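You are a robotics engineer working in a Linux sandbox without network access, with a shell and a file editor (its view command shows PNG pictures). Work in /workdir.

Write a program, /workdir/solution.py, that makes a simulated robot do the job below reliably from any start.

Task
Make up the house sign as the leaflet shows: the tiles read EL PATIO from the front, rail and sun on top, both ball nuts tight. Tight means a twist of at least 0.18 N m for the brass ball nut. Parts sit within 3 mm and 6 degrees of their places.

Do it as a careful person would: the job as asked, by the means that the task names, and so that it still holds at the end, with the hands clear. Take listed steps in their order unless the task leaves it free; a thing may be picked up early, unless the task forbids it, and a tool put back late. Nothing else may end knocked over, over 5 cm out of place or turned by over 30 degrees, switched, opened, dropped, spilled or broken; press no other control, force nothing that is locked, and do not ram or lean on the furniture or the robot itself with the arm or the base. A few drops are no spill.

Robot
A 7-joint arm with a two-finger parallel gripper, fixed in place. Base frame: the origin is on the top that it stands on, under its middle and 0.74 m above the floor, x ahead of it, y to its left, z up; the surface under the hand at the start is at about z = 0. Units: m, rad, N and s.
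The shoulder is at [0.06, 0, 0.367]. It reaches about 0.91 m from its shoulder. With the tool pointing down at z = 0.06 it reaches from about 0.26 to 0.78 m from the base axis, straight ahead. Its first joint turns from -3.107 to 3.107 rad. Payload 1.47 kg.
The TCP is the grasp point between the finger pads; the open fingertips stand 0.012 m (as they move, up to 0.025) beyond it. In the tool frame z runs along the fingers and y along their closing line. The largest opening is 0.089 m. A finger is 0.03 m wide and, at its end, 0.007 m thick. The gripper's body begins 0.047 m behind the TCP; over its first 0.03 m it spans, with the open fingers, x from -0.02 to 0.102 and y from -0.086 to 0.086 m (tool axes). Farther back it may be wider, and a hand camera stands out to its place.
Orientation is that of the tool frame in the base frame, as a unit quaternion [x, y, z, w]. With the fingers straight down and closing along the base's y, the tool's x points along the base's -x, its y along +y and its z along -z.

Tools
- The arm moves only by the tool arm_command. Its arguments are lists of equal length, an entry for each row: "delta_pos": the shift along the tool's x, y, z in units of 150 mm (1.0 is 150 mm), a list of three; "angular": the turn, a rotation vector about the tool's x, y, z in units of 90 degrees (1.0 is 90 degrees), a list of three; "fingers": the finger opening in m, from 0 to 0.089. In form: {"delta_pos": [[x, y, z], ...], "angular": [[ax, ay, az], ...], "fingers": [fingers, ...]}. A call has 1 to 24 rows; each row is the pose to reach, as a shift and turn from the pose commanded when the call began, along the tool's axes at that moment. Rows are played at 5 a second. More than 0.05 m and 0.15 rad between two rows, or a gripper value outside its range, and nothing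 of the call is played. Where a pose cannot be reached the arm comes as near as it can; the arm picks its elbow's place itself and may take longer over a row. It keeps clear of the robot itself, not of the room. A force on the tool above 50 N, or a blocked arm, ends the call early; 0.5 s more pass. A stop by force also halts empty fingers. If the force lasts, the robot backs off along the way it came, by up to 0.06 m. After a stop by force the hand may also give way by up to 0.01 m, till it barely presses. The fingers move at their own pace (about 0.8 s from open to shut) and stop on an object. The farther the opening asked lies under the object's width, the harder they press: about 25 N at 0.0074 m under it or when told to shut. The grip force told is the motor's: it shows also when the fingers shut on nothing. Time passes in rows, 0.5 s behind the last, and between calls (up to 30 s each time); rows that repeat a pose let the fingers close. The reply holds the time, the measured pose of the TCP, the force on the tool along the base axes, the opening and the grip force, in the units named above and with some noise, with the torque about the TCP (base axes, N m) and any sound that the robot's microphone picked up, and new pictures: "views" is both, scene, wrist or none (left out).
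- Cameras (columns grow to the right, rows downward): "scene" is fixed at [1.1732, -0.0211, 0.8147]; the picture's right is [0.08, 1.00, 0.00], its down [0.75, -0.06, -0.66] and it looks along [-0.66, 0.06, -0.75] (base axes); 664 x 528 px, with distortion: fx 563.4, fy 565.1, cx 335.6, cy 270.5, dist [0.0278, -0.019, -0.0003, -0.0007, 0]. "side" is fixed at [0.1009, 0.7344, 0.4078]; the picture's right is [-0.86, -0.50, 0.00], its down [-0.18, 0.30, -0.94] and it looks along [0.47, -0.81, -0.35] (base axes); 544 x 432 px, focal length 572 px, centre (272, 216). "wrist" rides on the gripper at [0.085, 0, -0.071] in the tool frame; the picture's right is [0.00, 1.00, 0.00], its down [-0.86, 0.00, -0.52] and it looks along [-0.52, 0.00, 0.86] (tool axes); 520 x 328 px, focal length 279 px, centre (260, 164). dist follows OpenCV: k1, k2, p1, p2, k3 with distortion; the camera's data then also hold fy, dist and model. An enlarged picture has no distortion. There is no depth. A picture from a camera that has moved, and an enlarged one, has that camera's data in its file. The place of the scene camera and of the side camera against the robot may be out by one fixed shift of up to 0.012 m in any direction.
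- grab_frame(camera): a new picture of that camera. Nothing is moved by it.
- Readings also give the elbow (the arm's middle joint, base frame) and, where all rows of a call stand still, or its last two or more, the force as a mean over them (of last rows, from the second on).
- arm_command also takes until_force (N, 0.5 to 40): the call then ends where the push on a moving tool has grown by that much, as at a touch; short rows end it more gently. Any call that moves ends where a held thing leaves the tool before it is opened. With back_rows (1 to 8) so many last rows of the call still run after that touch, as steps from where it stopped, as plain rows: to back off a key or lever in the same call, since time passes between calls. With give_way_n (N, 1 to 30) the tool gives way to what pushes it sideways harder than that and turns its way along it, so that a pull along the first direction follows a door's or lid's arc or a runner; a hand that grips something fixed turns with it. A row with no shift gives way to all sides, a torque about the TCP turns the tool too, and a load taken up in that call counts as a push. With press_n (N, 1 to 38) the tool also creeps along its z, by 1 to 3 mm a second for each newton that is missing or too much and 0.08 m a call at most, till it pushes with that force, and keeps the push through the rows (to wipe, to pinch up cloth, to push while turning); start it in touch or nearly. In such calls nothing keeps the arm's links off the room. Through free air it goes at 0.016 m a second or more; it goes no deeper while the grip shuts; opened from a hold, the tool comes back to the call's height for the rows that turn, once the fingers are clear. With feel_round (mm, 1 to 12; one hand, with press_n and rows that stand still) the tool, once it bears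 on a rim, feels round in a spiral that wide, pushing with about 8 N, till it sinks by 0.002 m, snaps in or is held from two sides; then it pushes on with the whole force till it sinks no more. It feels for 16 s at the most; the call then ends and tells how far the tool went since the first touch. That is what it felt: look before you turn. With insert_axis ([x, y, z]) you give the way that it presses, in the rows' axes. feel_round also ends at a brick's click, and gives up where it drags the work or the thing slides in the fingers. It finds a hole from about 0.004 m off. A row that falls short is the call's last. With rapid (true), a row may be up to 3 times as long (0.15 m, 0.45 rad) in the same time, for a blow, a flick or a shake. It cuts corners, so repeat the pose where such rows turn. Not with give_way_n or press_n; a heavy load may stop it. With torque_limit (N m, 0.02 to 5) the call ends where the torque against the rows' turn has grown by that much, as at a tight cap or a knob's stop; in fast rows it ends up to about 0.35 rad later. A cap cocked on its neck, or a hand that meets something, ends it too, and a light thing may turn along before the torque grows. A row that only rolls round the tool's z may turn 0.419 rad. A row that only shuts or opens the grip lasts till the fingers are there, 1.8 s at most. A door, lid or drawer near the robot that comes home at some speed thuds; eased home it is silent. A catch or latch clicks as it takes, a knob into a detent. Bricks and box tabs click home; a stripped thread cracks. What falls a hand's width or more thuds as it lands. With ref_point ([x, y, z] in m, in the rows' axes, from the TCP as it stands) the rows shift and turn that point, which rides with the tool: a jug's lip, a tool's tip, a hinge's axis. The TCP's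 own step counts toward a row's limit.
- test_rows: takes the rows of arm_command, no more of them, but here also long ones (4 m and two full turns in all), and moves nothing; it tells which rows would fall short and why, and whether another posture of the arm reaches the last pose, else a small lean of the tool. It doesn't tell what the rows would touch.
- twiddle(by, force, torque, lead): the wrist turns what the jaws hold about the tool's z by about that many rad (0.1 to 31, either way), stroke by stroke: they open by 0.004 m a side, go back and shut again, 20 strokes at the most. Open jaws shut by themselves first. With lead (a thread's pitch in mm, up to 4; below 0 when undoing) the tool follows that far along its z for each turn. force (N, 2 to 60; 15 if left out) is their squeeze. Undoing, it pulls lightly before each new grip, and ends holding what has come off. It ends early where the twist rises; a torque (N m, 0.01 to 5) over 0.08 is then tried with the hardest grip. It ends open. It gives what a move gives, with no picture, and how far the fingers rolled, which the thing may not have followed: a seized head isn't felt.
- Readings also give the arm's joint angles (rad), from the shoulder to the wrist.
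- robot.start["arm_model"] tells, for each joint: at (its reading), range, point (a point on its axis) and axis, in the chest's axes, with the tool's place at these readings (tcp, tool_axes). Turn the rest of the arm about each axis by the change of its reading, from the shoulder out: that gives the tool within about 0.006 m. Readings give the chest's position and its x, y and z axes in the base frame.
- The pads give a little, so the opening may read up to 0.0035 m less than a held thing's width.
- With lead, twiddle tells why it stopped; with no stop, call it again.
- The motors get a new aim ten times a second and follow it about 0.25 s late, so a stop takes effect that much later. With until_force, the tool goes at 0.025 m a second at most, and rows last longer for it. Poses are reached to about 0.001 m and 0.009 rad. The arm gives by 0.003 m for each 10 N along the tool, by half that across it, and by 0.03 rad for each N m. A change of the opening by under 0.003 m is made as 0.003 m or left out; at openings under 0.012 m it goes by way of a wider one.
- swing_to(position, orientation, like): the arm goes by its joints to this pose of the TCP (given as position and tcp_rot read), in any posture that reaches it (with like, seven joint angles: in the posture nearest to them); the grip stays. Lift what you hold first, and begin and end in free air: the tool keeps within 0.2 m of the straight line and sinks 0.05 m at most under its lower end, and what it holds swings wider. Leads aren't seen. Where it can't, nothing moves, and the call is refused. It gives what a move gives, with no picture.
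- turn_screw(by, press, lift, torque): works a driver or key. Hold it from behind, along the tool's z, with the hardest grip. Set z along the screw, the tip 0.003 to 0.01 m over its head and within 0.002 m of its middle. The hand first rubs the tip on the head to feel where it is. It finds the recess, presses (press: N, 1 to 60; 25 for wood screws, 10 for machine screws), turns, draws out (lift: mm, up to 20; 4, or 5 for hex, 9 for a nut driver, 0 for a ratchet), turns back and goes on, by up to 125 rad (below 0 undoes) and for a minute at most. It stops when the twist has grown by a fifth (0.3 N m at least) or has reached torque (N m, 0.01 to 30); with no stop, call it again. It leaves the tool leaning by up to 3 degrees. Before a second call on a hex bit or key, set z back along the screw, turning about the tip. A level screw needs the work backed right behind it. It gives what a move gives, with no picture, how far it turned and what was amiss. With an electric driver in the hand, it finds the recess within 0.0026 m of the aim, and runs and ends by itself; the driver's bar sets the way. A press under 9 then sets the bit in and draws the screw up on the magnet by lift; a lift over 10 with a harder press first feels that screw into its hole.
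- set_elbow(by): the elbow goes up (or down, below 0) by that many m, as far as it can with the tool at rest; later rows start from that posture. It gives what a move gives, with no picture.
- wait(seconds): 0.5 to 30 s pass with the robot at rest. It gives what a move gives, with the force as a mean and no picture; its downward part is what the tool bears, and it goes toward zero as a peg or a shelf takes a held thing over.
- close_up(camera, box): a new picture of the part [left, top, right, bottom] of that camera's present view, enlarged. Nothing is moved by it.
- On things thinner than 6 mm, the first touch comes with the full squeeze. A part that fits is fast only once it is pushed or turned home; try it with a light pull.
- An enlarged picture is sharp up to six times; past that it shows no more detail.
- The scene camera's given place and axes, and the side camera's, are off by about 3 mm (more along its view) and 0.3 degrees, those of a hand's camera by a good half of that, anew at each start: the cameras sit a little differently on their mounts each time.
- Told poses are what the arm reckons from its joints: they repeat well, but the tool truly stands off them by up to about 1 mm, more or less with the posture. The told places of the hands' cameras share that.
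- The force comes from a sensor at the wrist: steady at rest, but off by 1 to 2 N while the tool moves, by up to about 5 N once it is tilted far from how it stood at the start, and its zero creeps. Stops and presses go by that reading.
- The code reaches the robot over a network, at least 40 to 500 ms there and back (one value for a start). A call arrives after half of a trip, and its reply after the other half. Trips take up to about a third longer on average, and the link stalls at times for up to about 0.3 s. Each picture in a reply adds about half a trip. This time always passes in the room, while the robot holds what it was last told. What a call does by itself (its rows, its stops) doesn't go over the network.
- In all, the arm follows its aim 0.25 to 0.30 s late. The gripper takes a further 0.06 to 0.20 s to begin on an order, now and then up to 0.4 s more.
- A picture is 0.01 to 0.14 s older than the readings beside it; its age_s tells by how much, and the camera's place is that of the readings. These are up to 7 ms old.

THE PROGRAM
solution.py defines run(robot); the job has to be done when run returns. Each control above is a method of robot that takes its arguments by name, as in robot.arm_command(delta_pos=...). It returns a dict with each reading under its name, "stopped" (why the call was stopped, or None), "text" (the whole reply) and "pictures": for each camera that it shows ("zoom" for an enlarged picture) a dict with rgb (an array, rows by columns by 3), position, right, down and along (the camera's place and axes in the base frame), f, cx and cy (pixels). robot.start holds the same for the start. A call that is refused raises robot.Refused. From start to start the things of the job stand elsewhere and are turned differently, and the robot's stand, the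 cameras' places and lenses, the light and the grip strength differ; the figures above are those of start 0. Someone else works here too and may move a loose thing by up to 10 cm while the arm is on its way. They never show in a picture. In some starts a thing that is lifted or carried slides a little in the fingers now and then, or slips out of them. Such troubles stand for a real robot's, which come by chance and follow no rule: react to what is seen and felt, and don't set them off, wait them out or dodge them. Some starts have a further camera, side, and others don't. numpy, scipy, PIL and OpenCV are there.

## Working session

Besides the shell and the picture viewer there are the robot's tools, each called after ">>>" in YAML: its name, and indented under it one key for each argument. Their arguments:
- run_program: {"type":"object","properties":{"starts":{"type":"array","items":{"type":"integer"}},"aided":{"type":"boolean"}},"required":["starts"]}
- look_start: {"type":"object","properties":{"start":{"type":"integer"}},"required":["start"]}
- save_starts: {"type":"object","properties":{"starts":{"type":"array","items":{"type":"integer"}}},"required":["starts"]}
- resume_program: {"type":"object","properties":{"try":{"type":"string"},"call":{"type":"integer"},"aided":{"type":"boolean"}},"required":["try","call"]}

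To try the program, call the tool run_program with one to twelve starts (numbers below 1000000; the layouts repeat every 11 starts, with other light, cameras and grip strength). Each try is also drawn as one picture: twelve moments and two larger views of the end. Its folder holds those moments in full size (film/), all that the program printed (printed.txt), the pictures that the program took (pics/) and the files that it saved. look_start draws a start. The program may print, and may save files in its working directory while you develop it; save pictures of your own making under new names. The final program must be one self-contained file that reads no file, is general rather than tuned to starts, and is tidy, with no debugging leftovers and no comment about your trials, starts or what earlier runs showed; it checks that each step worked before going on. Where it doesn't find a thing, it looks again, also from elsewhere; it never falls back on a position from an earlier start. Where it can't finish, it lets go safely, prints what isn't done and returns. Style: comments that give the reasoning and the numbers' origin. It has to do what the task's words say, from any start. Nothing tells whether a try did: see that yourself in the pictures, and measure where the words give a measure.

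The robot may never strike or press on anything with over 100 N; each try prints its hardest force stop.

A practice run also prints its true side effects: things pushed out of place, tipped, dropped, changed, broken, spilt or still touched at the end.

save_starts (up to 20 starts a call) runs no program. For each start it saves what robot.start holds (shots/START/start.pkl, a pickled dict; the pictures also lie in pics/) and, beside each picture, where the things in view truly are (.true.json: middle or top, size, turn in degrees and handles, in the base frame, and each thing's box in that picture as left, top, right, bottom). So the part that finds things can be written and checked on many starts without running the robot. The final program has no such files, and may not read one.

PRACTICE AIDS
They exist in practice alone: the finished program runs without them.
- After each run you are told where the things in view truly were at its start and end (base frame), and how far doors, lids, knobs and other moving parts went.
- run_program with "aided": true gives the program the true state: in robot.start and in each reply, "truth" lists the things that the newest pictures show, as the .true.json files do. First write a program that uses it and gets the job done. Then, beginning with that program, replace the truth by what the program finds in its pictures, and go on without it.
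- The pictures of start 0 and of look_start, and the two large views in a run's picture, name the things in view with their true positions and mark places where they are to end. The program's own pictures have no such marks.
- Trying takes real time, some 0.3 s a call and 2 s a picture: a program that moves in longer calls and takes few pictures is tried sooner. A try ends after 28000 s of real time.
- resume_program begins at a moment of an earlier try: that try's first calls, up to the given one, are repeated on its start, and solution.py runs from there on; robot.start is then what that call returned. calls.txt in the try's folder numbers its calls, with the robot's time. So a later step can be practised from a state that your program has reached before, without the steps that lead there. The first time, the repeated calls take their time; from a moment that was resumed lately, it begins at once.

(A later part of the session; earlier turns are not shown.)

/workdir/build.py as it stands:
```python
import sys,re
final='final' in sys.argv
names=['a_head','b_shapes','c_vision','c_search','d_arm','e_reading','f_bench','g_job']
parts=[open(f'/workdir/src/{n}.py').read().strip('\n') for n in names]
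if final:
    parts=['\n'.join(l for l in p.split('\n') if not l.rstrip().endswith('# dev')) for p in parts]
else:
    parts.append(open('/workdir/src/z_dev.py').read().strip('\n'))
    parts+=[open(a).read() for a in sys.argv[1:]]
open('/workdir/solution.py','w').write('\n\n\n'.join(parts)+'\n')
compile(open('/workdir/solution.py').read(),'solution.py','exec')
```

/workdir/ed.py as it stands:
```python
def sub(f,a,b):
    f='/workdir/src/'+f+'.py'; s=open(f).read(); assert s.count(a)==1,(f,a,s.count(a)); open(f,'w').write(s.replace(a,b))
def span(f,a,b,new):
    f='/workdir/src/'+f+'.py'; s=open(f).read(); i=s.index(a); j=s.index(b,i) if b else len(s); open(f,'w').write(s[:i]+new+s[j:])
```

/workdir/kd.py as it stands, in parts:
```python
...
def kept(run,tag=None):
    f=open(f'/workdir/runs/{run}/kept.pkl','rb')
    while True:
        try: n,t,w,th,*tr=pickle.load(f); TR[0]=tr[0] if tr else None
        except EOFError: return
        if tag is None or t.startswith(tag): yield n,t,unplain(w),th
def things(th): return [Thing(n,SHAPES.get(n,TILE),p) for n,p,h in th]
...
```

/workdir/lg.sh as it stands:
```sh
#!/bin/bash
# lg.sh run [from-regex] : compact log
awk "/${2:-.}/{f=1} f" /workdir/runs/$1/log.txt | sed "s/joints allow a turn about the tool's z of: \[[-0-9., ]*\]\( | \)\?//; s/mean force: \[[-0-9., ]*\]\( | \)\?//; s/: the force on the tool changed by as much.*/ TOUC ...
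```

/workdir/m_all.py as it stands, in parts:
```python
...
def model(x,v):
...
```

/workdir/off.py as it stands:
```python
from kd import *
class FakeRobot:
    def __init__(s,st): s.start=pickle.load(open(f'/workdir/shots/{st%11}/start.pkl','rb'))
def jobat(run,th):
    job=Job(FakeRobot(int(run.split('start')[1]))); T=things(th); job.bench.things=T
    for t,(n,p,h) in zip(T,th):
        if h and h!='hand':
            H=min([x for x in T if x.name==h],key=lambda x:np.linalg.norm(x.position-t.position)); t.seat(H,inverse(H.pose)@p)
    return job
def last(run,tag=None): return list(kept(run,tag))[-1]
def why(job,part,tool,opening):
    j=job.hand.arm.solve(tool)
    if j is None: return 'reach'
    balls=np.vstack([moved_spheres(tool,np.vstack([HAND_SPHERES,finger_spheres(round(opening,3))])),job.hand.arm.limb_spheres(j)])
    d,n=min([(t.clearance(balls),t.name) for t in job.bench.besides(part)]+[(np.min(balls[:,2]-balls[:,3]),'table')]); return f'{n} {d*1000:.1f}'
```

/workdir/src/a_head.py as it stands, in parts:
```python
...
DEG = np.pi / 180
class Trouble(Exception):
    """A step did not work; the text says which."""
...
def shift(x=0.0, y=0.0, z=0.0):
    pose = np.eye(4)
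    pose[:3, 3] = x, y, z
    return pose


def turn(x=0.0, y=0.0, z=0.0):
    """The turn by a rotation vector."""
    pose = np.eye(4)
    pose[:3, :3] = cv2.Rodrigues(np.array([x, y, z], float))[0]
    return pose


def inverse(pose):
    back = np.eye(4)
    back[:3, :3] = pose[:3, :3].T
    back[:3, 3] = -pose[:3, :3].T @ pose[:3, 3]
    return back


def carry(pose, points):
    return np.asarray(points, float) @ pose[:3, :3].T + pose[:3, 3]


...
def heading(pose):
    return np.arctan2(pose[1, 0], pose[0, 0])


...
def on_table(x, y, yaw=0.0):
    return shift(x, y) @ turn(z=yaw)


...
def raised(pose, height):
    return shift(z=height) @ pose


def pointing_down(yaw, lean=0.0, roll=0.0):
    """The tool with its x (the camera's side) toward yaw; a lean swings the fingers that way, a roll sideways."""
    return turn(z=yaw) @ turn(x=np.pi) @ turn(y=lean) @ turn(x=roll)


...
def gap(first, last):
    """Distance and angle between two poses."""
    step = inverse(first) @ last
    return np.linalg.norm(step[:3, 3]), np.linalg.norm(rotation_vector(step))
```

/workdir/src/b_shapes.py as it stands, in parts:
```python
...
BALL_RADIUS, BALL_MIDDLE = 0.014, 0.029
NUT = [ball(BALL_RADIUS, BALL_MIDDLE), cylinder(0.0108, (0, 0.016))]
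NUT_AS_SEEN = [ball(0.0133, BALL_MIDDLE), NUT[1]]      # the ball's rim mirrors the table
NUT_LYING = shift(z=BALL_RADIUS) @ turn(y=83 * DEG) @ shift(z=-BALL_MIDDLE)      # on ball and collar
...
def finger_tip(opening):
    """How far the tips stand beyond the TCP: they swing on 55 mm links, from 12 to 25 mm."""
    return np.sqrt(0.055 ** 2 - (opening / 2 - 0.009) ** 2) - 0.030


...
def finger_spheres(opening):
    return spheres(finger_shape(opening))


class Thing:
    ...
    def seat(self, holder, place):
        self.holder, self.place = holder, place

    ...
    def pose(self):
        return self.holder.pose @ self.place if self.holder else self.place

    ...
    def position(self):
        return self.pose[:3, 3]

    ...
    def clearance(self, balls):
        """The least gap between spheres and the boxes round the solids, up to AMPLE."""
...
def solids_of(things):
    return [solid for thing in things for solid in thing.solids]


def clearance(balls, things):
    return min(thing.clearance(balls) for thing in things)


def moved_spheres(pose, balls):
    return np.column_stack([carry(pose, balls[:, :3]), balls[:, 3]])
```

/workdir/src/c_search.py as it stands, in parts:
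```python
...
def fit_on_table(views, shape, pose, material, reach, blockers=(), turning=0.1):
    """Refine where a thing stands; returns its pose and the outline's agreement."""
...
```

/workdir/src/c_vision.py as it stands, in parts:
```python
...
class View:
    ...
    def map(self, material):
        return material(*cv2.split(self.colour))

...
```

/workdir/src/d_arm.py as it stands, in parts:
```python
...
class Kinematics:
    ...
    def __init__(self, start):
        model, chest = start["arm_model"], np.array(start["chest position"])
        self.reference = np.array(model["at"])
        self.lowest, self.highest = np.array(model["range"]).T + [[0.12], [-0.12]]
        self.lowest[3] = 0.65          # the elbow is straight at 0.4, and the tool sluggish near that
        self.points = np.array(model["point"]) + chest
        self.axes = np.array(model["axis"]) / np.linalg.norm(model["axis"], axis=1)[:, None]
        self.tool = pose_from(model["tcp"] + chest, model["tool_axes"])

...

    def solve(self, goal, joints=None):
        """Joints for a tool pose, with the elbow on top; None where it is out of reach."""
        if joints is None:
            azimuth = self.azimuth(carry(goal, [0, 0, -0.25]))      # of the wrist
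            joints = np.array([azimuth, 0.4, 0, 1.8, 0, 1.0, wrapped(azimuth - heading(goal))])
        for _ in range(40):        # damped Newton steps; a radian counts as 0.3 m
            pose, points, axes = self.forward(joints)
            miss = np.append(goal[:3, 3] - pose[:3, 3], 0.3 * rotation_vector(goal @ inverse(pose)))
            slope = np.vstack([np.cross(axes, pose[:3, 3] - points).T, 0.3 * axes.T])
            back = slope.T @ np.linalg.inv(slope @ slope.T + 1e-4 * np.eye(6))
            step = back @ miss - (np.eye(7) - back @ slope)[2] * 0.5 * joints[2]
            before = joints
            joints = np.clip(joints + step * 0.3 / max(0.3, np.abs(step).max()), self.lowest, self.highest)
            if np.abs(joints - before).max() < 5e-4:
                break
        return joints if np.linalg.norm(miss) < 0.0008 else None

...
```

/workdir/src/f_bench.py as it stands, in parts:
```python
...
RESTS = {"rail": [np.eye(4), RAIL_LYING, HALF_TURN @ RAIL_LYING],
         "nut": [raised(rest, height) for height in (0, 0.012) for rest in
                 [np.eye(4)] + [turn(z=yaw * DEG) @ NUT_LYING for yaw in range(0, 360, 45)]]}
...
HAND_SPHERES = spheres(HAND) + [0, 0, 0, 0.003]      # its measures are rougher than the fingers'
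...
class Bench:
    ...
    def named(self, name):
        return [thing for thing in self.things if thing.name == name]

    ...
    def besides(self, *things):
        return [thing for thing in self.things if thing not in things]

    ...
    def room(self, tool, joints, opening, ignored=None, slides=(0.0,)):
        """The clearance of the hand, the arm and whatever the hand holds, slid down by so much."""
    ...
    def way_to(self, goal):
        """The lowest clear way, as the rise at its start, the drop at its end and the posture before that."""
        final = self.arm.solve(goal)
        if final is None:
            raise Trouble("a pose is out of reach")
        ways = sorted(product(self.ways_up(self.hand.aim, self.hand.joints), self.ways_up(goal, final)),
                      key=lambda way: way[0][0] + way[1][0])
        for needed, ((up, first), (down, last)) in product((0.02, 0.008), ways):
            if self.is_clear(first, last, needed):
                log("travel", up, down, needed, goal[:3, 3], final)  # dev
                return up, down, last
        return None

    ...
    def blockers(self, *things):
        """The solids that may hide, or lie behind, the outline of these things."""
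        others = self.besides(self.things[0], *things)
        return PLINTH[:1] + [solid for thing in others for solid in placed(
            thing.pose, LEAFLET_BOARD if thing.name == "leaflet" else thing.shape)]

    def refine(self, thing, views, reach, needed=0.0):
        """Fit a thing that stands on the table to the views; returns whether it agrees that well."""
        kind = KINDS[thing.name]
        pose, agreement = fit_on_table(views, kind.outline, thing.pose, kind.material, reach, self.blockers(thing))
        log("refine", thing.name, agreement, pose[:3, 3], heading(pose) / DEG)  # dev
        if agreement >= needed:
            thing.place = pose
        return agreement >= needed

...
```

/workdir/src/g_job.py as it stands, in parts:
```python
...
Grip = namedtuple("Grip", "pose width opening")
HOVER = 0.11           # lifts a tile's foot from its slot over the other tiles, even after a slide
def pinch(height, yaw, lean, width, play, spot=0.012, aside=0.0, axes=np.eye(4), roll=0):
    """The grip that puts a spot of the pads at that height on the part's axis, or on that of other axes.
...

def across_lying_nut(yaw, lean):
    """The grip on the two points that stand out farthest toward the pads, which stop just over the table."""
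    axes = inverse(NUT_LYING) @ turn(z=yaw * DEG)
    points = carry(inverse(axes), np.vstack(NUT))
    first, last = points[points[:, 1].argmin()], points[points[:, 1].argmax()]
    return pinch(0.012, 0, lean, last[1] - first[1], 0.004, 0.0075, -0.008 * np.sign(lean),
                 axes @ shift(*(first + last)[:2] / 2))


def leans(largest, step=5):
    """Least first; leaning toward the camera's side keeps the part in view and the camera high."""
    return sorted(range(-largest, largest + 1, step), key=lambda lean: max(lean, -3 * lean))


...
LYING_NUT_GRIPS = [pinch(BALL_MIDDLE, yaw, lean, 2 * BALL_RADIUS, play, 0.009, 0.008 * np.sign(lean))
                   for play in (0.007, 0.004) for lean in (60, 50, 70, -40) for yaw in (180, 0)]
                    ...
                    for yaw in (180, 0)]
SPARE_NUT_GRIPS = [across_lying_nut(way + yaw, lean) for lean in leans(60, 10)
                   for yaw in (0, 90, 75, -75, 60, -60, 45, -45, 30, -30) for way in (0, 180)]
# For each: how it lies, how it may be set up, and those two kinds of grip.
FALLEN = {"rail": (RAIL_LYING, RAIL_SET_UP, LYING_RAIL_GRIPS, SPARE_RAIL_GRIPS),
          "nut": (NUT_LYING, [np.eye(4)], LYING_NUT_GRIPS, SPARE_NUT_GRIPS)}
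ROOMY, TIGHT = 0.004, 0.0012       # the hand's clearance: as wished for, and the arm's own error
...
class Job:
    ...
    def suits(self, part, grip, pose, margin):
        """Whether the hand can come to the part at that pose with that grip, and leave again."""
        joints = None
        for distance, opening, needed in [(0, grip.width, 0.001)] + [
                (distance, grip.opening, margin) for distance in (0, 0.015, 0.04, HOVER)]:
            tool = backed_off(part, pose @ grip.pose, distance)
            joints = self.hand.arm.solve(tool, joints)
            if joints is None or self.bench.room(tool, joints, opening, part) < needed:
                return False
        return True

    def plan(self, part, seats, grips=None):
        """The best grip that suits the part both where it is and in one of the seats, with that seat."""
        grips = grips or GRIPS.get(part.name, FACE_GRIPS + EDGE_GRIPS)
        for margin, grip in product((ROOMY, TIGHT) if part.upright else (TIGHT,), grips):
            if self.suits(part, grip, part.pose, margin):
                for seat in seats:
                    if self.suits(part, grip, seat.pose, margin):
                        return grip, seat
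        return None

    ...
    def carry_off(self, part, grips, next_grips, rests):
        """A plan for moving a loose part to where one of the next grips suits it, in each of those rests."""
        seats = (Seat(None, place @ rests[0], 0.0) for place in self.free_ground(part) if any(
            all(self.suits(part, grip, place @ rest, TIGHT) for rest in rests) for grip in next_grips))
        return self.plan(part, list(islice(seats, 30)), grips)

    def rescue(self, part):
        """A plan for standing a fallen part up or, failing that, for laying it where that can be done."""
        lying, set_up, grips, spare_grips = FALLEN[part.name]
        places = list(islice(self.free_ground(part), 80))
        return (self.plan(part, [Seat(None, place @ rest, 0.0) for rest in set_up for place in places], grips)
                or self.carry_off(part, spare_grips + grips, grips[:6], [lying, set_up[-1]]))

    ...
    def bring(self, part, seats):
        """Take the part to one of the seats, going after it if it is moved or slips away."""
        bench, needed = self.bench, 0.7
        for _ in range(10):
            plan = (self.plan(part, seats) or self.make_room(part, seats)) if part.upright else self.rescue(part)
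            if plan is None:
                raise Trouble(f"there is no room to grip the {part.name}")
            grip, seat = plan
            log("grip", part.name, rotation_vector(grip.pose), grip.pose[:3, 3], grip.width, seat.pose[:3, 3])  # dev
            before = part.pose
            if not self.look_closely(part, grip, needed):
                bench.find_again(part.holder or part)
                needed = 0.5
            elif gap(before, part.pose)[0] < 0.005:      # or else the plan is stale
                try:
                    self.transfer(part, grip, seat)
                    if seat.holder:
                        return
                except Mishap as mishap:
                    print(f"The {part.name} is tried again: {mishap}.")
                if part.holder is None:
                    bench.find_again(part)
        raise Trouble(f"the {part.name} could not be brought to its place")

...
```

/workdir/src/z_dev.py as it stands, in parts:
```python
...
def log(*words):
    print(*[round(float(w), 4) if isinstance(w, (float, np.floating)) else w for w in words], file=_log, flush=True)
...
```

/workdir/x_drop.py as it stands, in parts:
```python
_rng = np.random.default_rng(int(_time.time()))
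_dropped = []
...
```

```bash
cd /workdir && cat > t_x.py <<'E'
from off import *
from multiprocessing import Pool
import time,sys
def across(yaw, lean, roll, spot=0.0075):
    axes = inverse(NUT_LYING) @ pointing_down(yaw*DEG, lean*DEG, roll*DEG)
    points = carry(inverse(axes), np.vstack(NUT))
    first, last = points[points[:, 1].argmin()], points[points[:, 1].argmax()]
    w=last[1]-first[1]
    return Grip(axes@shift(*(first+last)/2)@shift(0.008*np.sign(lean),0,spot-finger_tip(w)),w,w+0.008)
YAWS=[way+y for y in (0, 90, 75, -75, 60, -60, 45, -45, 30, -30) for way in (0,180)]
FY=range(0,360,10)
SETS=[SPARE_NUT_GRIPS+LYING_NUT_GRIPS,[across(y,l,0,0.006) for l in leans(65) for y in FY],[across(y,l,r,0.005) for r in (10,-10,20,-20) for l in leans(65) for y in FY]]
def one(st):
    run=f'018_start{st}'; rng=np.random.default_rng(st)
    th=next(kept(run,'refine nut'))[3]; job=jobat(run,th); b=job.bench; arm=b.arm
    nut=min(b.named('nut'),key=lambda n:np.linalg.norm(n.position[:2])); p0=nut.position; out=[]
    def first(G):
        for g in G:
            balls=moved_spheres(nut.pose@g.pose,np.vstack([HAND_SPHERES,finger_spheres(round(g.opening,3))]))
            if np.min(balls[:,2]-balls[:,3])>TIGHT and clearance(balls,b.besides(nut))>TIGHT and job.suits(nut,g,nut.pose,TIGHT):
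                return True
    while len(out)<14:
        xy=p0[:2]+rng.normal(0,0.04,2); nut.place=on_table(*xy,rng.uniform(0,6.28))@NUT_LYING
        if clearance(moved_spheres(nut.pose,nut.spheres),b.besides(nut))<0.001: continue
        out.append((next((k for k,G in enumerate(SETS) if first(G)),9),st%11,xy.round(3).tolist(),round(heading(nut.pose)/DEG)))
    return out
with Pool(2) as p: R=sum(p.map(one,range(50,61),1),[])
from collections import Counter
print(Counter(r[0] for r in R))
for r in R:
    if r[0]: print(*r)
E
export OMP_NUM_THREADS=1 OPENBLAS_NUM_THREADS=1; time python3 t_x.py
```

```text
Counter({0: 128, 1: 14, 9: 10, 2: 2})
9 6 [0.142, 0.071] -39
9 6 [0.187, -0.04] 88
2 8 [0.242, -0.015] -6
9 8 [0.131, 0.036] -80
1 8 [0.169, -0.018] -82
1 8 [0.149, -0.052] -154
2 9 [0.129, 0.1] 176
1 10 [0.403, -0.045] 164
1 10 [0.288, -0.054] -60
1 0 [0.157, 0.135] -65
1 0 [0.156, 0.133] -43
1 0 [0.165, 0.161] 40
1 3 [0.172, 0.014] 87
9 3 [0.182, 0.002] 97
9 3 [0.163, -0.018] 94
9 3 [0.184, -0.029] -42
9 3 [0.206, -0.014] -170
1 3 [0.14, 0.027] 141
9 3 [0.149, -0.034] -50
1 4 [0.146, 0.02] 58
9 4 [0.126, 0.109] 7
9 4 [0.169, -0.004] 55
1 4 [0.135, 0.036] -133
1 5 [0.202, -0.133] -162
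1 5 [0.32, -0.101] 173
1 5 [0.287, -0.092] 118
real	1m20.004s
user	2m29.566s
sys	0m0.327s
```

```bash
cd /workdir && python3 - <<'E'
from ed import *
sub('g_job','def across_lying_nut(yaw, lean):','def across_lying_nut(yaw, lean, height, spot):')
sub('g_job','''    return pinch(0.012, 0, lean, last[1] - first[1], 0.004, 0.0075, -0.008 * np.sign(lean),''','''    return pinch(height, 0, lean, last[1] - first[1], 0.004, spot, -0.008 * np.sign(lean),''')
span('g_job','SPARE_NUT_GRIPS = [','# For each: how it lies','''SPARE_NUT_GRIPS = [across_lying_nut(way + side * yaw, lean, height, spot)
                   for height, spot in ((0.012, 0.0075), (0.014, 0.005)) for lean in leans(65)
                   for yaw in (0, 10, 90, 80, 70, 60, 50, 40, 30, 20) for side in (1, -1) for way in (0, 180)]
''')
E
sed -i 's/^SETS=.*/SETS=[SPARE_NUT_GRIPS+LYING_NUT_GRIPS]/' t_x.py; cat >> t_x.py <<'E'
for run in ('021_start6','021_start19'):
    th=last(run)[3]; job=jobat(run,th); b=job.bench; b.first_solids=solids_of(things(next(kept(run,'refine'))[3])[1:])
    n,t,(views,pose),_=last(run,'settle'); nut=[x for x in b.named('nut') if x.holder is None][0]
    nut.place=max([fit_on_table(views,NUT_AS_SEEN,pose@r,golden,0.015,b.blockers(nut)) for r in RESTS['nut']],key=lambda f:f[1])[0]
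    p=job.rescue(nut); print(run,nut.middle,p and (p[0].width,(nut.pose@p[0].pose)[:3,2].round(2),p[1].pose[:3,3]))
E
export OMP_NUM_THREADS=1 OPENBLAS_NUM_THREADS=1; time python3 t_x.py
```

```text
Counter({0: 140, 9: 14})
9 6 [0.142, 0.071] -39
9 6 [0.187, -0.04] 88
9 8 [0.242, -0.015] -6
9 8 [0.131, 0.036] -80
9 9 [0.129, 0.1] 176
9 3 [0.172, 0.014] 87
9 3 [0.182, 0.002] 97
9 3 [0.163, -0.018] 94
9 3 [0.184, -0.029] -42
9 3 [0.206, -0.014] -170
9 3 [0.149, -0.034] -50
9 4 [0.126, 0.109] 7
9 4 [0.169, -0.004] 55
9 5 [0.32, -0.101] 173
021_start6 [0.1596 0.1139 0.0131] None
021_start19 [ 0.1821 -0.0358  0.0131] (np.float64(0.0446021395662409), array([-0.37,  0.2 , -0.91]), array([ 0.4713, -0.0091,  0.0105]))
real	3m27.833s
user	5m31.633s
sys	0m0.396s
```

```bash
cd /workdir && cat > x_spare.py <<'E'
_spared = []
_rescue = Job.rescue
def _rescue2(self, part):
    if part.name == "nut" and _spared.count(part) < 2:
        _spared.append(part); lying, set_up, grips, spare = FALLEN["nut"]
        idx = _rng.permutation(len(spare))[:400]
        plan = self.carry_off(part, [spare[i] for i in idx], grips[:6], [lying, set_up[-1]])
        if plan:
            i = [k for k in idx if spare[k] is plan[0]][0]
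            log("SPARE", "shallow" if i >= len(spare) // 2 else "deep", "lean", leans(65)[i % (len(spare) // 2) // 40], "yaw", (0, 10, 90, 80, 70, 60, 50, 40, 30, 20)[i % 40 // 4]); return plan
    return _rescue(self, part)
Job.rescue = _rescue2
_b2 = Job.bring
Job.bring = lambda self, part, seats: (_dropped.append(part) if part.name == "rail" else None) or _b2(self, part, seats)
E
python3 build.py x_drop.py x_spare.py
```

```text
(no output)
```

>>> run_program:
  starts: [2,10,9]
  aided: true

```text
start 2: the program ran to its end; ended at 397 s after 202 calls; force stops 0; side effects: none; picture: runs/022_start2/film.png
truly, at the start (base frame, m): lemon tile middle [0.749, -0.301, 0.05], turned 152.0 degrees; letter e tile middle [0.301, 0.284, 0.05], turned 126.0 degrees; letter l tile middle [0.814, -0.234, 0.05], turned 152.0 degrees; flower tile middle [0.243, 0.211, 0.05], turned 126.0 degrees; letter p tile middle [0.36, 0.204, 0.05], turned 126.0 degrees; letter a tile middle [0.77, -0.21, 0.05], turned 152.0 degrees; letter t tile middle [0.273, 0.171, 0.05], turned 126.0 degrees; letter i tile middle [0.705, -0.277, 0.05], turned 152.0 degrees; letter o tile middle [0.726, -0.186, 0.05], turned 152.0 degrees; lemon tile middle [0.331, 0.244, 0.05], turned 126.0 degrees; top rail middle [0.63, 0.066, 0.016], turned 140.0 degrees; sun crest middle [0.416, -0.038, 0.044], turned 152.0 degrees; brass ball nut middle [0.564, -0.379, 0.022], turned 172.0 degrees; brass ball nut middle [0.381, 0.081, 0.022], turned 138.0 degrees; house sign leaflet middle [0.285, -0.247, 0.133], turned 137.0 degrees
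truly, at the end (base frame, m): lemon tile middle [0.749, -0.301, 0.05], turned 152.0 degrees; letter e tile middle [0.301, 0.284, 0.05], turned 126.0 degrees; letter l tile middle [0.814, -0.234, 0.05], turned 152.0 degrees; flower tile middle [0.243, 0.211, 0.05], turned 126.0 degrees; letter p tile middle [0.36, 0.204, 0.05], turned 126.0 degrees; letter a tile middle [0.77, -0.21, 0.05], turned 152.0 degrees; letter t tile middle [0.273, 0.171, 0.05], turned 126.0 degrees; letter i tile middle [0.705, -0.277, 0.05], turned 152.0 degrees; letter o tile middle [0.726, -0.186, 0.05], turned 152.0 degrees; lemon tile middle [0.331, 0.244, 0.05], turned 126.0 degrees; top rail middle [0.551, -0.056, 0.105], turned 135.0 degrees; sun crest middle [0.416, -0.038, 0.044], turned 152.0 degrees; brass ball nut middle [0.696, -0.201, 0.135], turned -21.0 degrees; brass ball nut middle [0.381, 0.081, 0.022], turned 138.0 degrees; crest stand middle [0.416, -0.038, 0.013], turned 152.0 degrees; tile stand middle [0.294, 0.218, 0.013], turned 126.0 degrees
The nut is tried again: TEST drop.
The nut is tried again: the fingers missed it.
Stopped: a pose is out of reach. Not done: nut, sun.
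real 286 cpu 75 calls 202

start 10: the program ran to its end; ended at 742 s after 375 calls; force stops 0; side effects: none; picture: runs/022_start10/film.png
truly, at the start (base frame, m): lemon tile middle [0.751, -0.325, 0.05], turned 151.0 degrees; letter e tile middle [0.246, 0.235, 0.05], turned 158.0 degrees; letter l tile middle [0.816, -0.259, 0.05], turned 151.0 degrees; flower tile middle [0.235, 0.143, 0.05], turned 158.0 degrees; letter p tile middle [0.339, 0.198, 0.05], turned 158.0 degrees; letter a tile middle [0.773, -0.235, 0.05], turned 151.0 degrees; letter t tile middle [0.282, 0.124, 0.05], turned 158.0 degrees; letter i tile middle [0.707, -0.301, 0.05], turned 151.0 degrees; letter o tile middle [0.729, -0.21, 0.05], turned 151.0 degrees; lemon tile middle [0.292, 0.217, 0.05], turned 158.0 degrees; top rail middle [0.68, -0.043, 0.016], turned -46.0 degrees; sun crest middle [0.254, -0.085, 0.044], turned 135.0 degrees; brass ball nut middle [0.538, -0.341, 0.022], turned 118.0 degrees; brass ball nut middle [0.333, -0.024, 0.022], turned 153.0 degrees; crest stand middle [0.254, -0.085, 0.013], turned 135.0 degrees; tile stand middle [0.275, 0.175, 0.013], turned 158.0 degrees
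truly, at the end (base frame, m): lemon tile middle [0.751, -0.325, 0.05], turned 151.0 degrees; letter e tile middle [0.246, 0.235, 0.05], turned 158.0 degrees; letter l tile middle [0.816, -0.259, 0.05], turned 151.0 degrees; flower tile middle [0.235, 0.143, 0.05], turned 158.0 degrees; letter p tile middle [0.339, 0.198, 0.05], turned 158.0 degrees; letter a tile middle [0.773, -0.235, 0.05], turned 151.0 degrees; letter t tile middle [0.282, 0.124, 0.05], turned 158.0 degrees; letter i tile middle [0.707, -0.301, 0.05], turned 151.0 degrees; letter o tile middle [0.729, -0.21, 0.05], turned 151.0 degrees; lemon tile middle [0.292, 0.217, 0.05], turned 158.0 degrees; top rail middle [0.515, -0.092, 0.105], turned -45.0 degrees; sun crest middle [0.254, -0.085, 0.044], turned 135.0 degrees; brass ball nut middle [0.66, -0.236, 0.135], turned -109.0 degrees; brass ball nut middle [0.372, 0.052, 0.135], turned 29.0 degrees; tile stand middle [0.275, 0.175, 0.013], turned 158.0 degrees; crest stand middle [0.254, -0.085, 0.013], turned 135.0 degrees
The nut is tried again: TEST drop.
The nut is tried again: TEST drop.
The nut is tried again: the fingers missed it.
The sign is made up.
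real 551 cpu 186 calls 375

start 9: the program ran to its end; ended at 566 s after 291 calls; force stops 0; side effects: none; picture: runs/022_start9/film.png
truly, at the start (base frame, m): lemon tile middle [0.723, -0.334, 0.05], turned 131.0 degrees; letter e tile middle [0.294, 0.237, 0.05], turned 128.0 degrees; letter l tile middle [0.807, -0.293, 0.05], turned 131.0 degrees; flower tile middle [0.239, 0.162, 0.05], turned 128.0 degrees; letter p tile middle [0.356, 0.158, 0.05], turned 128.0 degrees; letter a tile middle [0.774, -0.256, 0.05], turned 131.0 degrees; letter t tile middle [0.27, 0.122, 0.05], turned 128.0 degrees; letter i tile middle [0.69, -0.296, 0.05], turned 131.0 degrees; letter o tile middle [0.741, -0.218, 0.05], turned 131.0 degrees; lemon tile middle [0.325, 0.197, 0.05], turned 128.0 degrees; top rail middle [0.574, 0.062, 0.016], turned 141.0 degrees; sun crest middle [0.343, -0.047, 0.044], turned 129.0 degrees; brass ball nut middle [0.567, -0.285, 0.022], turned 68.0 degrees; brass ball nut middle [0.241, 0.069, 0.022], turned 122.0 degrees; tile stand middle [0.29, 0.17, 0.013], turned 128.0 degrees
truly, at the end (base frame, m): lemon tile middle [0.723, -0.334, 0.05], turned 131.0 degrees; letter e tile middle [0.294, 0.237, 0.05], turned 128.0 degrees; letter l tile middle [0.807, -0.293, 0.05], turned 131.0 degrees; flower tile middle [0.239, 0.162, 0.05], turned 128.0 degrees; letter p tile middle [0.356, 0.158, 0.05], turned 128.0 degrees; letter a tile middle [0.774, -0.256, 0.05], turned 131.0 degrees; letter t tile middle [0.27, 0.122, 0.05], turned 128.0 degrees; letter i tile middle [0.69, -0.296, 0.05], turned 131.0 degrees; letter o tile middle [0.741, -0.218, 0.05], turned 131.0 degrees; lemon tile middle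 [0.325, 0.197, 0.05], turned 128.0 degrees; top rail middle [0.517, -0.092, 0.105], turned 135.0 degrees; sun crest middle [0.343, -0.047, 0.044], turned 129.0 degrees; brass ball nut middle [0.66, -0.236, 0.135], turned -62.0 degrees; brass ball nut middle [0.372, 0.052, 0.135], turned -107.0 degrees; tile stand middle [0.29, 0.17, 0.013], turned 128.0 degrees; crest stand middle [0.343, -0.047, 0.013], turned 129.0 degrees
The nut is tried again: TEST drop.
The nut is tried again: the fingers missed it.
The nut is tried again: the fingers missed it.
The nut is tried again: TEST drop.
The sign is made up.
real 415 cpu 133 calls 291
```

```bash
cd /workdir && for s in 2 10 9; do echo == $s; ./lg.sh 022_start$s 'DROP' 250 | grep -E 'SPARE|^grip|^settle|heard|short|unfold|refused|^slid|DROP|File|o 0.0(2[0-9]|3[0-5]).*n2' | sed 's/^settle nut \[[^]]*\]/settle/' | cut -c1-130; done; ./lg.sh 022_start2 'DROP' 200 | tail -32 | head -14
```

```text
== 2
DROP nut
settle [ 0.5451 -0.505   0.0131] [-0.3515  0.9282  0.1219]
SPARE shallow lean 0 yaw 20
grip nut [-0.2952  1.6739 -0.2611] [-0.0208 -0.0013  0.0192] 0.034 [ 0.5349 -0.228   0.0105]
settle [ 0.5444 -0.5062  0.0131] [-0.5566  0.8218  0.1219]
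SPARE shallow lean 5 yaw 70
grip nut [0.9911 1.5292 0.9571] [-0.0201  0.0037  0.021 ] 0.0449 [ 0.4783 -0.1824  0.0105]
settle [ 0.4902 -0.202   0.0131] [ 0.5505 -0.8259  0.1219]
grip nut [2.8472 0.     1.3277] [-0.0172  0.      0.033 ] 0.028 [ 0.4402 -0.152   0.    ]
settle [ 0.4412 -0.1531  0.0215] [0. 0. 1.]
grip nut [3.1416 0.     0.    ] [0.     0.     0.0318] 0.028 [ 0.6968 -0.2011  0.114 ]
grip nut [3.0939 0.     0.5455] [-0.0051  0.      0.0429] 0.028 [0.4081 0.0872 0.114 ]
  File "solution.py", line 1563, in run
  File "solution.py", line 1554, in make_sign
  File "solution.py", line 1529, in set_nuts
  File "solution.py", line 1686, in <lambda>
  File "solution.py", line 1668, in <lambda>
  File "solution.py", line 1325, in bring
  File "solution.py", line 1353, in transfer
  File "solution.py", line 1367, in take
  File "solution.py", line 940, in travel
  File "solution.py", line 922, in way_to
== 10
DROP nut
     TEXT heard: thud
settle [ 0.5625 -0.3569  0.0131] [ 0.9696 -0.2124  0.1219]
SPARE deep lean 15 yaw 10
grip nut [-1.9919  0.2202 -2.2914] [-0.0178  0.0009  0.021 ] 0.0296 [ 0.4213 -0.1844  0.0105]
settle [ 0.4152 -0.1641  0.0131] [-0.2472  0.9613  0.1219]
SPARE shallow lean -10 yaw 60
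grip nut [0.9211 1.3662 0.6816] [-0.0201 -0.0058  0.0253] 0.0444 [0.558  0.0638 0.0105]
settle [0.5637 0.044  0.0131] [ 0.2461 -0.9616  0.1219]
grip nut [2.7207 0.     1.5708] [-0.0177  0.      0.03  ] 0.028 [0.5637 0.044  0.    ]
settle [0.5643 0.0443 0.0215] [0. 0. 1.]
grip nut [3.1416 0.     0.    ] [0.     0.     0.0318] 0.028 [ 0.6601 -0.2361  0.114 ]
grip nut [ 0.4101 -3.1147 -0.    ] [ 0.     -0.      0.0318] 0.028 [0.3717 0.0525 0.114 ]
DROP nut
     TEXT heard: thud
settle [ 0.3121 -0.0486  0.0131] [-0.6895 -0.714   0.1219]
SPARE deep lean 0 yaw 60
grip nut [0.8776 1.52   0.7764] [-0.0148 -0.0017  0.0223] 0.0444 [ 0.37   -0.1263  0.0105]
settle [ 0.3637 -0.1063  0.0131] [-0.2641  0.9568  0.1219]
SPARE shallow lean 15 yaw 40
grip nut [-1.7315  0.7964 -1.9918] [-0.021  -0.0018  0.0237] 0.0408 [ 0.3714 -0.1341  0.0105]
settle [ 0.3644 -0.11    0.0131] [0.196  0.973  0.1219]
grip nut [0.    1.693 0.   ] [-0.0151  0.      0.0314] 0.0279 [ 0.4428 -0.1909  0.0105]
settle [ 0.4576 -0.2044  0.0131] [ 0.754  -0.6455  0.1219]
grip nut [2.7207 0.     1.5708] [-0.0177  0.      0.03  ] 0.028 [ 0.5576 -0.3044  0.    ]
settle [ 0.5578 -0.305   0.0215] [0. 0. 1.]
grip nut [3.1416 0.     0.    ] [0.     0.     0.0318] 0.028 [0.3717 0.0525 0.114 ]
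== 9
DROP nut
     TEXT heard: thud
settle [ 0.6426 -0.2993  0.0131] [0.3723 0.9201 0.1219]
SPARE shallow lean -35 yaw 10
grip nut [0.1675 1.0792 0.0746] [-0.0228  0.0023  0.0137] 0.0296 [ 0.6249 -0.0266  0.0105]
settle [ 0.643  -0.2998  0.0131] [0.4312 0.894  0.1219]
SPARE shallow lean 20 yaw 30
grip nut [-1.7419  0.6393 -2.1899] [-0.0218  0.0001  0.0216] 0.0377 [ 0.6268 -0.026   0.0105]
settle [ 0.6433 -0.3038  0.0131] [0.6956 0.708  0.1219]
grip nut [-2.2615  0.1979 -2.0008] [-0.0167  0.0015  0.0176] 0.0296 [ 0.6356 -0.026   0.0105]
settle [ 0.6435 -0.0458  0.0131] [ 0.2244 -0.9668  0.1219]
grip nut [2.7207 0.     1.5708] [-0.0177  0.      0.03  ] 0.028 [ 0.6435 -0.0458  0.    ]
settle [ 0.6453 -0.0454  0.0215] [0. 0. 1.]
grip nut [3.1416 0.     0.    ] [0.     0.     0.0318] 0.028 [ 0.662  -0.2356  0.114 ]
slid 0.6002
grip nut [ 2.9803  0.7986 -0.2607] [0.0004 0.0002 0.0317] 0.028 [0.3731 0.0526 0.114 ]
DROP nut
     TEXT heard: thud
settle [0.262  0.0758 0.0215] [0. 0. 1.]
grip nut [-2.1924  1.6823  0.5874] [ 0.0019 -0.0071  0.0418] 0.028 [0.3731 0.0526 0.114 ]
  [202] arm_c t396.8 n2  [0.3378, 0.0813, 0.1466] F [0.4, 0.3, -0.7] M [-0.03, 0.02, 0.01] o 0.0426 q [0.021, -0.253, 0.038, 3.039, -1.168, 0.012, 1.23] 
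Traceback (most recent call last):
  File "solution.py", line 1563, in run
    job.make_sign()
    ~~~~~~~~~~~~~^^
  File "solution.py", line 1554, in make_sign
    self.set_nuts(frame)
    ~~~~~~~~~~~~~^^^^^^^
  File "solution.py", line 1529, in set_nuts
    self.bring(nut, [Seat(frame, stud @ turn(z=yaw * DEG), NUT_LEAD_IN) for yaw in range(0, 360, 30)])
    ~~~~~~~~~~^^^^^^^^^^^^^^^^^^^^^^^^^^^^^^^^^^^^^^^^^^^^^^^^^^^^^^^^^^^^^^^^^^^^^^^^^^^^^^^^^^^^^^^^
  File "solution.py", line 1686, in <lambda>
    Job.bring = lambda self, part, seats: (_dropped.append(part) if part.name == "rail" else None) or _b2(self, part, seats)
                                                                                                      ~~~^^^^^^^^^^^^^^^^^^^
```

```bash
cd /workdir && for s in 2 10 9; do echo == $s; ./lg.sh 022_start$s 'DROP' 250 | grep -v TEXT| grep -E -A1 "SPARE|until_force': 6" | grep -E 'SPARE|arm_c' | sed 's/ q \[.*\]//' | cut -c1-150; done; ./lg.sh 022_start2 'grip nut .3.0939' 220 | grep -v 'TRUE' | head -16
```

```text
== 2
SPARE shallow lean 0 yaw 20
  [97] arm_c t186.2 n11 {'until_force': 6} [0.5484, -0.5101, 0.0338] F [0.0, 0.0, 0.0] M [0.02, 0.0, 0.02] o 0.0422 
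  [98] arm_c t187.7 n2  [0.5483, -0.51, 0.0337] F [0.0, -0.2, 0.1] M [0.0, 0.0, 0.02] o 0.0277 
SPARE shallow lean 5 yaw 70
  [119] arm_c t242.1 n11 {'until_force': 6} [0.5428, -0.5106, 0.0333] F [0.2, 0.3, -0.5] M [-0.04, 0.03, 0.01] o 0.0528 
  [120] arm_c t244.1 n2  [0.5426, -0.5109, 0.0334] F [0.0, 0.2, -0.4] M [-0.04, 0.02, 0.0] o 0.0448 
  [150] arm_c t298.2 n11 {'until_force': 6} [0.496, -0.2099, 0.0321] F [-0.2, 0.1, -0.8] M [0.06, 0.0, 0.02] o 0.0426 
  [151] arm_c t299.7 n2  [0.496, -0.2101, 0.0324] F [-0.1, 0.0, -0.6] M [0.08, 0.02, 0.02] o 0.0277 
  [182] arm_c t355.0 n11 {'until_force': 6} [0.4397, -0.1523, 0.032] F [0.3, 0.3, -0.6] M [-0.03, 0.04, 0.02] o 0.0426 
  [183] arm_c t356.5 n2  [0.4396, -0.1523, 0.0322] F [0.2, 0.0, -0.3] M [-0.03, 0.03, 0.03] o 0.0274 
== 10
SPARE deep lean 15 yaw 10
  [97] arm_c t180.9 n11 {'until_force': 6} [0.5604, -0.3546, 0.0307] F [0.3, -0.1, 0.0] M [0.0, 0.04, 0.0] o 0.0381 
  [98] arm_c t182.3 n2  [0.5604, -0.3546, 0.0308] F [0.5, -0.5, 0.2] M [0.02, 0.06, 0.0] o 0.0272 
SPARE shallow lean -10 yaw 60
  [128] arm_c t256.2 n11 {'until_force': 6} [0.4202, -0.1614, 0.0339] F [0.3, -0.6, 0.2] M [0.1, 0.04, 0.03] o 0.0529 
  [129] arm_c t258.1 n2  [0.4202, -0.1613, 0.0339] F [0.2, -0.5, 0.2] M [0.08, 0.03, 0.02] o 0.044 
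  [161] arm_c t307.1 n11 {'until_force': 6} [0.5656, 0.0377, 0.0317] F [0.0, -0.6, 0.2] M [0.09, -0.01, 0.0] o 0.0417 
  [162] arm_c t308.5 n2  [0.5658, 0.0376, 0.0318] F [0.0, -0.4, 0.9] M [0.04, -0.04, -0.01] o 0.0277 
  [192] arm_c t357.6 n11 {'until_force': 6} [0.5641, 0.045, 0.0322] F [0.4, 0.2, 0.0] M [-0.03, 0.08, 0.0] o 0.0417 
  [193] arm_c t359.0 n2  [0.5641, 0.045, 0.0322] F [0.7, 0.0, 0.4] M [-0.04, 0.07, 0.01] o 0.0272 
  [214] arm_c t400.8 n11 {'until_force': 6} [0.3319, -0.0242, 0.0314] F [0.3, -0.1, 0.0] M [0.0, 0.05, 0.01] o 0.042 
  [215] arm_c t402.1 n2  [0.3317, -0.0247, 0.0313] F [0.7, 0.1, 0.2] M [-0.05, 0.09, 0.01] o 0.0272 
SPARE deep lean 0 yaw 60
  [243] arm_c t466.4 n11 {'until_force': 6} [0.3111, -0.046, 0.0277] F [0.4, -0.1, -0.3] M [0.01, 0.06, 0.02] o 0.0529 
  [244] arm_c t468.2 n2  [0.311, -0.046, 0.0278] F [0.4, 0.0, 0.0] M [-0.01, 0.05, 0.01] o 0.044 
SPARE shallow lean 15 yaw 40
  [274] arm_c t546.0 n11 {'until_force': 6} [0.3652, -0.1054, 0.0344] F [0.3, -0.5, 0.2] M [0.06, 0.04, 0.03] o 0.0487 
  [275] arm_c t547.4 n2  [0.3652, -0.1054, 0.0345] F [0.2, -0.8, 0.6] M [0.06, 0.02, 0.02] o 0.0272 
  [296] arm_c t605.9 n11 {'until_force': 6} [0.3658, -0.1021, 0.0291] F [0.5, 0.2, 0.1] M [-0.03, 0.08, 0.02] o 0.0353 
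  [297] arm_c t607.3 n2  [0.3658, -0.1021, 0.0292] F [0.5, 0.1, 0.3] M [-0.02, 0.07, 0.02] o 0.0277 
  [327] arm_c t661.8 n11 {'until_force': 6} [0.463, -0.2079, 0.0319] F [0.0, 0.1, 0.3] M [-0.02, -0.02, 0.03] o 0.0417 
  [328] arm_c t663.2 n2  [0.4631, -0.208, 0.0321] F [0.0, 0.2, 0.4] M [0.01, -0.04, 0.02] o 0.0277 
  [360] arm_c t717.8 n11 {'until_force': 6} [0.5576, -0.3049, 0.0315] F [0.1, 0.4, -0.2] M [-0.05, 0.02, 0.04] o 0.042 
  [361] arm_c t719.2 n2  [0.5575, -0.3051, 0.0325] F [0.1, 0.4, 2.4] M [-0.09, 0.04, 0.03] o 0.0277 
== 9
SPARE shallow lean -35 yaw 10
  [97] arm_c t183.3 n11 {'until_force': 6} [0.6356, -0.3087, 0.035] F [0.0, 0.1, 0.0] M [-0.02, -0.01, 0.0] o 0.0377 
  [98] arm_c t184.7 n2  [0.6354, -0.3091, 0.0352] F [-0.3, -0.5, 0.4] M [-0.04, -0.02, 0.0] o 0.0256 
SPARE shallow lean 20 yaw 30
  [119] arm_c t246.2 n11 {'until_force': 6} [0.642, -0.302, 0.035] F [0.0, 0.0, 0.1] M [-0.01, 0.0, 0.0] o 0.0456 
  [120] arm_c t248.4 n2  [0.6419, -0.3019, 0.0353] F [0.9, 0.0, 2.3] M [-0.03, -0.02, 0.01] o 0.0272 
  [141] arm_c t308.8 n11 {'until_force': 6} [0.6376, -0.3064, 0.0282] F [0.1, 0.1, 0.2] M [0.0, 0.02, 0.01] o 0.0377 
  [142] arm_c t310.3 n2  [0.6378, -0.3066, 0.0285] F [0.0, -0.3, 0.4] M [-0.01, -0.02, 0.01] o 0.0276 
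  [174] arm_c t361.7 n11 {'until_force': 6} [0.6448, -0.0527, 0.0325] F [-0.2, 0.3, 0.2] M [-0.05, -0.03, -0.01] o 0.042 
  [175] arm_c t363.1 n2  [0.6446, -0.0527, 0.0323] F [-0.3, 0.2, 0.7] M [-0.08, -0.01, 0.0] o 0.0276 
  [206] arm_c t414.8 n11 {'until_force': 6} [0.6459, -0.0458, 0.0323] F [-0.1, 0.1, 0.2] M [-0.01, -0.03, 0.01] o 0.042 
  [207] arm_c t416.2 n2  [0.6458, -0.0457, 0.0322] F [-0.1, 0.2, 0.4] M [-0.01, -0.02, 0.0] o 0.0276 
  [246] arm_c t483.5 n11 {'until_force': 6} [0.2432, 0.0691, 0.0322] F [0.1, 0.2, 0.1] M [-0.02, 0.02, 0.02] o 0.0424 
  [247] arm_c t485.2 n2  [0.243, 0.0691, 0.0323] F [0.2, 0.1, 0.9] M [0.0, 0.03, 0.02] o 0.0272 
  [275] arm_c t539.8 n11 {'until_force': 6} [0.2637, 0.0679, 0.0424] F [0.3, 0.1, 0.0] M [-0.02, 0.04, 0.04] o 0.0416 
  [276] arm_c t541.2 n2  [0.2637, 0.0679, 0.0424] F [0.2, 0.5, 0.5] M [-0.06, 0.01, 0.04] o 0.0276 
grip nut [3.0939 0.     0.5455] [-0.0051  0.      0.0429] 0.028 [0.4081 0.0872 0.114 ]
  [198] arm_c t388.2 n2  [0.6958, -0.2007, 0.2547] F [0.2, 0.1, -0.7] M [-0.01, 0.03, 0.01] o 0.0885 q [-0.321, 0.771, 0.026, 1.134, -0.023, 1.236, -2.648] 
travel 0.0 0.0 0.02 [0.3379 0.0812 0.1462] [ 0.0537 -0.2458  0.002   3.0308 -1.2054  0.0235  1.2668]
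  [199] swing t393.7 n0  [0.3378, 0.0813, 0.1465] F [0.6, 0.3, -0.6] M [-0.03, 0.06, 0.03] o 0.0885 q [0.021, -0.251, 0.04, 3.039, -1.168, 0.012, 1.232] 
refine nut 0.9818 [0.3823 0.0808 0.    ] 6.8872
  [202] arm_c t396.8 n2  [0.3378, 0.0813, 0.1466] F [0.4, 0.3, -0.7] M [-0.03, 0.02, 0.01] o 0.0426 q [0.021, -0.253, 0.038, 3.039, -1.168, 0.012, 1.23] 
Traceback (most recent call last):
  File "solution.py", line 1563, in run
    job.make_sign()
    ~~~~~~~~~~~~~^^
  File "solution.py", line 1554, in make_sign
    self.set_nuts(frame)
    ~~~~~~~~~~~~~^^^^^^^
  File "solution.py", line 1529, in set_nuts
    self.bring(nut, [Seat(frame, stud @ turn(z=yaw * DEG), NUT_LEAD_IN) for yaw in range(0, 360, 30)])
    ~~~~~~~~~~^^^^^^^^^^^^^^^^^^^^^^^^^^^^^^^^^^^^^^^^^^^^^^^^^^^^^^^^^^^^^^^^^^^^^^^^^^^^^^^^^^^^^^^^
```

```bash
cd /workdir && python3 - <<'E'
from ed import *
span('g_job','def across_lying_nut','def leans(','''def across_lying_nut(yaw, lean, height, spot):
    """The grip on the two points that stand out farthest toward the pads, which stop just over the table."""
    axes = inverse(NUT_LYING) @ turn(z=yaw * DEG)
    points = carry(inverse(axes), np.vstack(NUT))
    first, last = points[points[:, 1].argmin()], points[points[:, 1].argmax()]
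    span = last[1] - first[1]
    width = span if abs(np.sin(yaw * DEG)) > 0.8 else 2 * BALL_RADIUS      # or else the pads turn it square
    return pinch(height, 0, lean, width, 0.004 + (span - width) / 2, spot, -0.008 * np.sign(lean),
                 axes @ shift(*(first + last)[:2] / 2))


''')
sub('g_job','(0, 10, 90, 80, 70, 60, 50, 40, 30, 20)','(0, 10, 90, 80, 70, 60, 20, 30, 40, 50)')
# a round thing keeps its yaw
sub('f_bench','''        pose, agreement = fit_on_table(views, kind.outline, thing.pose, kind.material, reach, self.blockers(thing))
        log("refine"''','''        turning = 1e-4 if thing.name == "nut" and thing.upright else 0.1      # a round thing shows no turn
        pose, agreement = fit_on_table(views, kind.outline, thing.pose, kind.material, reach,
                                       self.blockers(thing), turning)
        log("refine"''')
# plans keep further from the joint limits than the moves need
span('d_arm','        self.lowest, self.highest =','        self.points =','''        self.lowest, self.highest = np.array(model["range"]).T + [[0.04], [-0.04]]
        self.lowest[3] = 0.57          # the elbow is straight at 0.4, and the tool sluggish near that
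''')
sub('d_arm','''    def solve(self, goal, joints=None):
        """Joints for a tool pose, with the elbow on top; None where it is out of reach."""
''','''    def solve(self, goal, joints=None, reserve=0.08):
        """Joints for a tool pose, with the elbow on top; None where it is out of reach.

        Plans keep a reserve from the joints' limits, which later corrections may use up.
        """
''')
sub('d_arm','''            joints = np.clip(joints + step * 0.3 / max(0.3, np.abs(step).max()), self.lowest, self.highest)
''','''            joints = np.clip(joints + step * 0.3 / max(0.3, np.abs(step).max()),
                             self.lowest + reserve, self.highest - reserve)
''')
sub('f_bench','''        final = self.arm.solve(goal)
        if final is None:
            raise Trouble("a pose is out of reach")
''','''        final = self.arm.solve(goal, reserve=0.0)
        if final is None:
            return None
''')
sub('g_job','''            if joints is None or self.bench.room(tool, joints, opening, part) < needed:
                return False
        return True
''','''            if joints is None or self.bench.room(tool, joints, opening, part) < needed:
                return False
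        return self.hand.arm.solve(tool) is not None       # also when coming from afar
''')
sub('g_job','''                    if self.suits(part, grip, seat.pose, margin):
                        return grip, seat
''','''                    above = raised(seat.pose @ grip.pose, HOVER)
                    if self.suits(part, grip, seat.pose, margin) and self.hand.arm.solve(above) is not None:
                        return grip, seat
''')
sub('g_job','''            elif gap(before, part.pose)[0] < 0.005:      # or else the plan is stale''','''            elif np.less(gap(before, part.pose), (0.003, 0.05)).all():      # or else the plan is stale''')
E
cat t_p4.py | head -30; grep -n "solve(" src/*.py
```

```text
from off import *
import time,sys
def desc(p):
    if p is None: return 'NONE'
    g=p[0]; z=g.pose[:3,2]; return f"{'E' if g.width>0.03 else ''}{np.arcsin(np.hypot(*z[:2]))/DEG*np.sign(z@(g.pose[:3,0]*[1,1,0])):.0f}/{(g.pose@shift(z=finger_tip(g.width)-0.012))[2,3]*1000:.0f}"
for run in sys.argv[1:]:
    K=[k for k in kept(run,'face')]; job=jobat(run,K[-1][3]); b=job.bench; tiles=b.named('tile')
    st=b.named('tile stand'); far=max(st,key=lambda s:s.position[0]); near=min(st,key=lambda s:s.position[0])
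    for S,N in ((far,['L','A','O','lemon','I']),(near,['P','lemon','E','T','flower'])):
        for s,n in zip(SLOTS,N): min(tiles,key=lambda t:gap(t.pose,S.pose@s)[0]).name=n+' tile'
    out=[]; t0=time.time()
    def bring(part,seats):
        p=job.plan(part,seats) or job.make_room(part,seats)
        out.append(part.name.replace(' tile','')+('>park' if p[1].holder.name=='tile stand' else '')+' '+desc(p)); part.seat(p[1].holder,p[1].place)
    job.bring=bring; job.tighten=lambda nut:None; b.survey=b.calibrate=lambda:None; b.read_tiles=lambda w:None; job.read_sign=lambda f:None
    try: job.make_sign()
    except Trouble as e: out.append(str(e))
    print(run[4:],round(time.time()-t0),', '.join(out),flush=True)
src/c_vision.py:223:            step = np.linalg.solve(weighted @ slope + np.eye(len(step)),
src/d_arm.py:41:    def solve(self, goal, joints=None, reserve=0.08):
src/f_bench.py:103:            joints = self.arm.solve(raised(pose, rise), joints)
src/f_bench.py:119:                hand.swing(stop, self.arm.solve(stop), splits=0)
src/f_bench.py:124:        final = self.arm.solve(goal, reserve=0.0)
src/f_bench.py:160:            joints = self.arm.solve(pose)
src/g_job.py:124:            joints = self.hand.arm.solve(tool, joints)
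src/g_job.py:127:        return self.hand.arm.solve(tool) is not None       # also when coming from afar
src/g_job.py:136:                    if self.suits(part, grip, seat.pose, margin) and self.hand.arm.solve(above) is not None:
```

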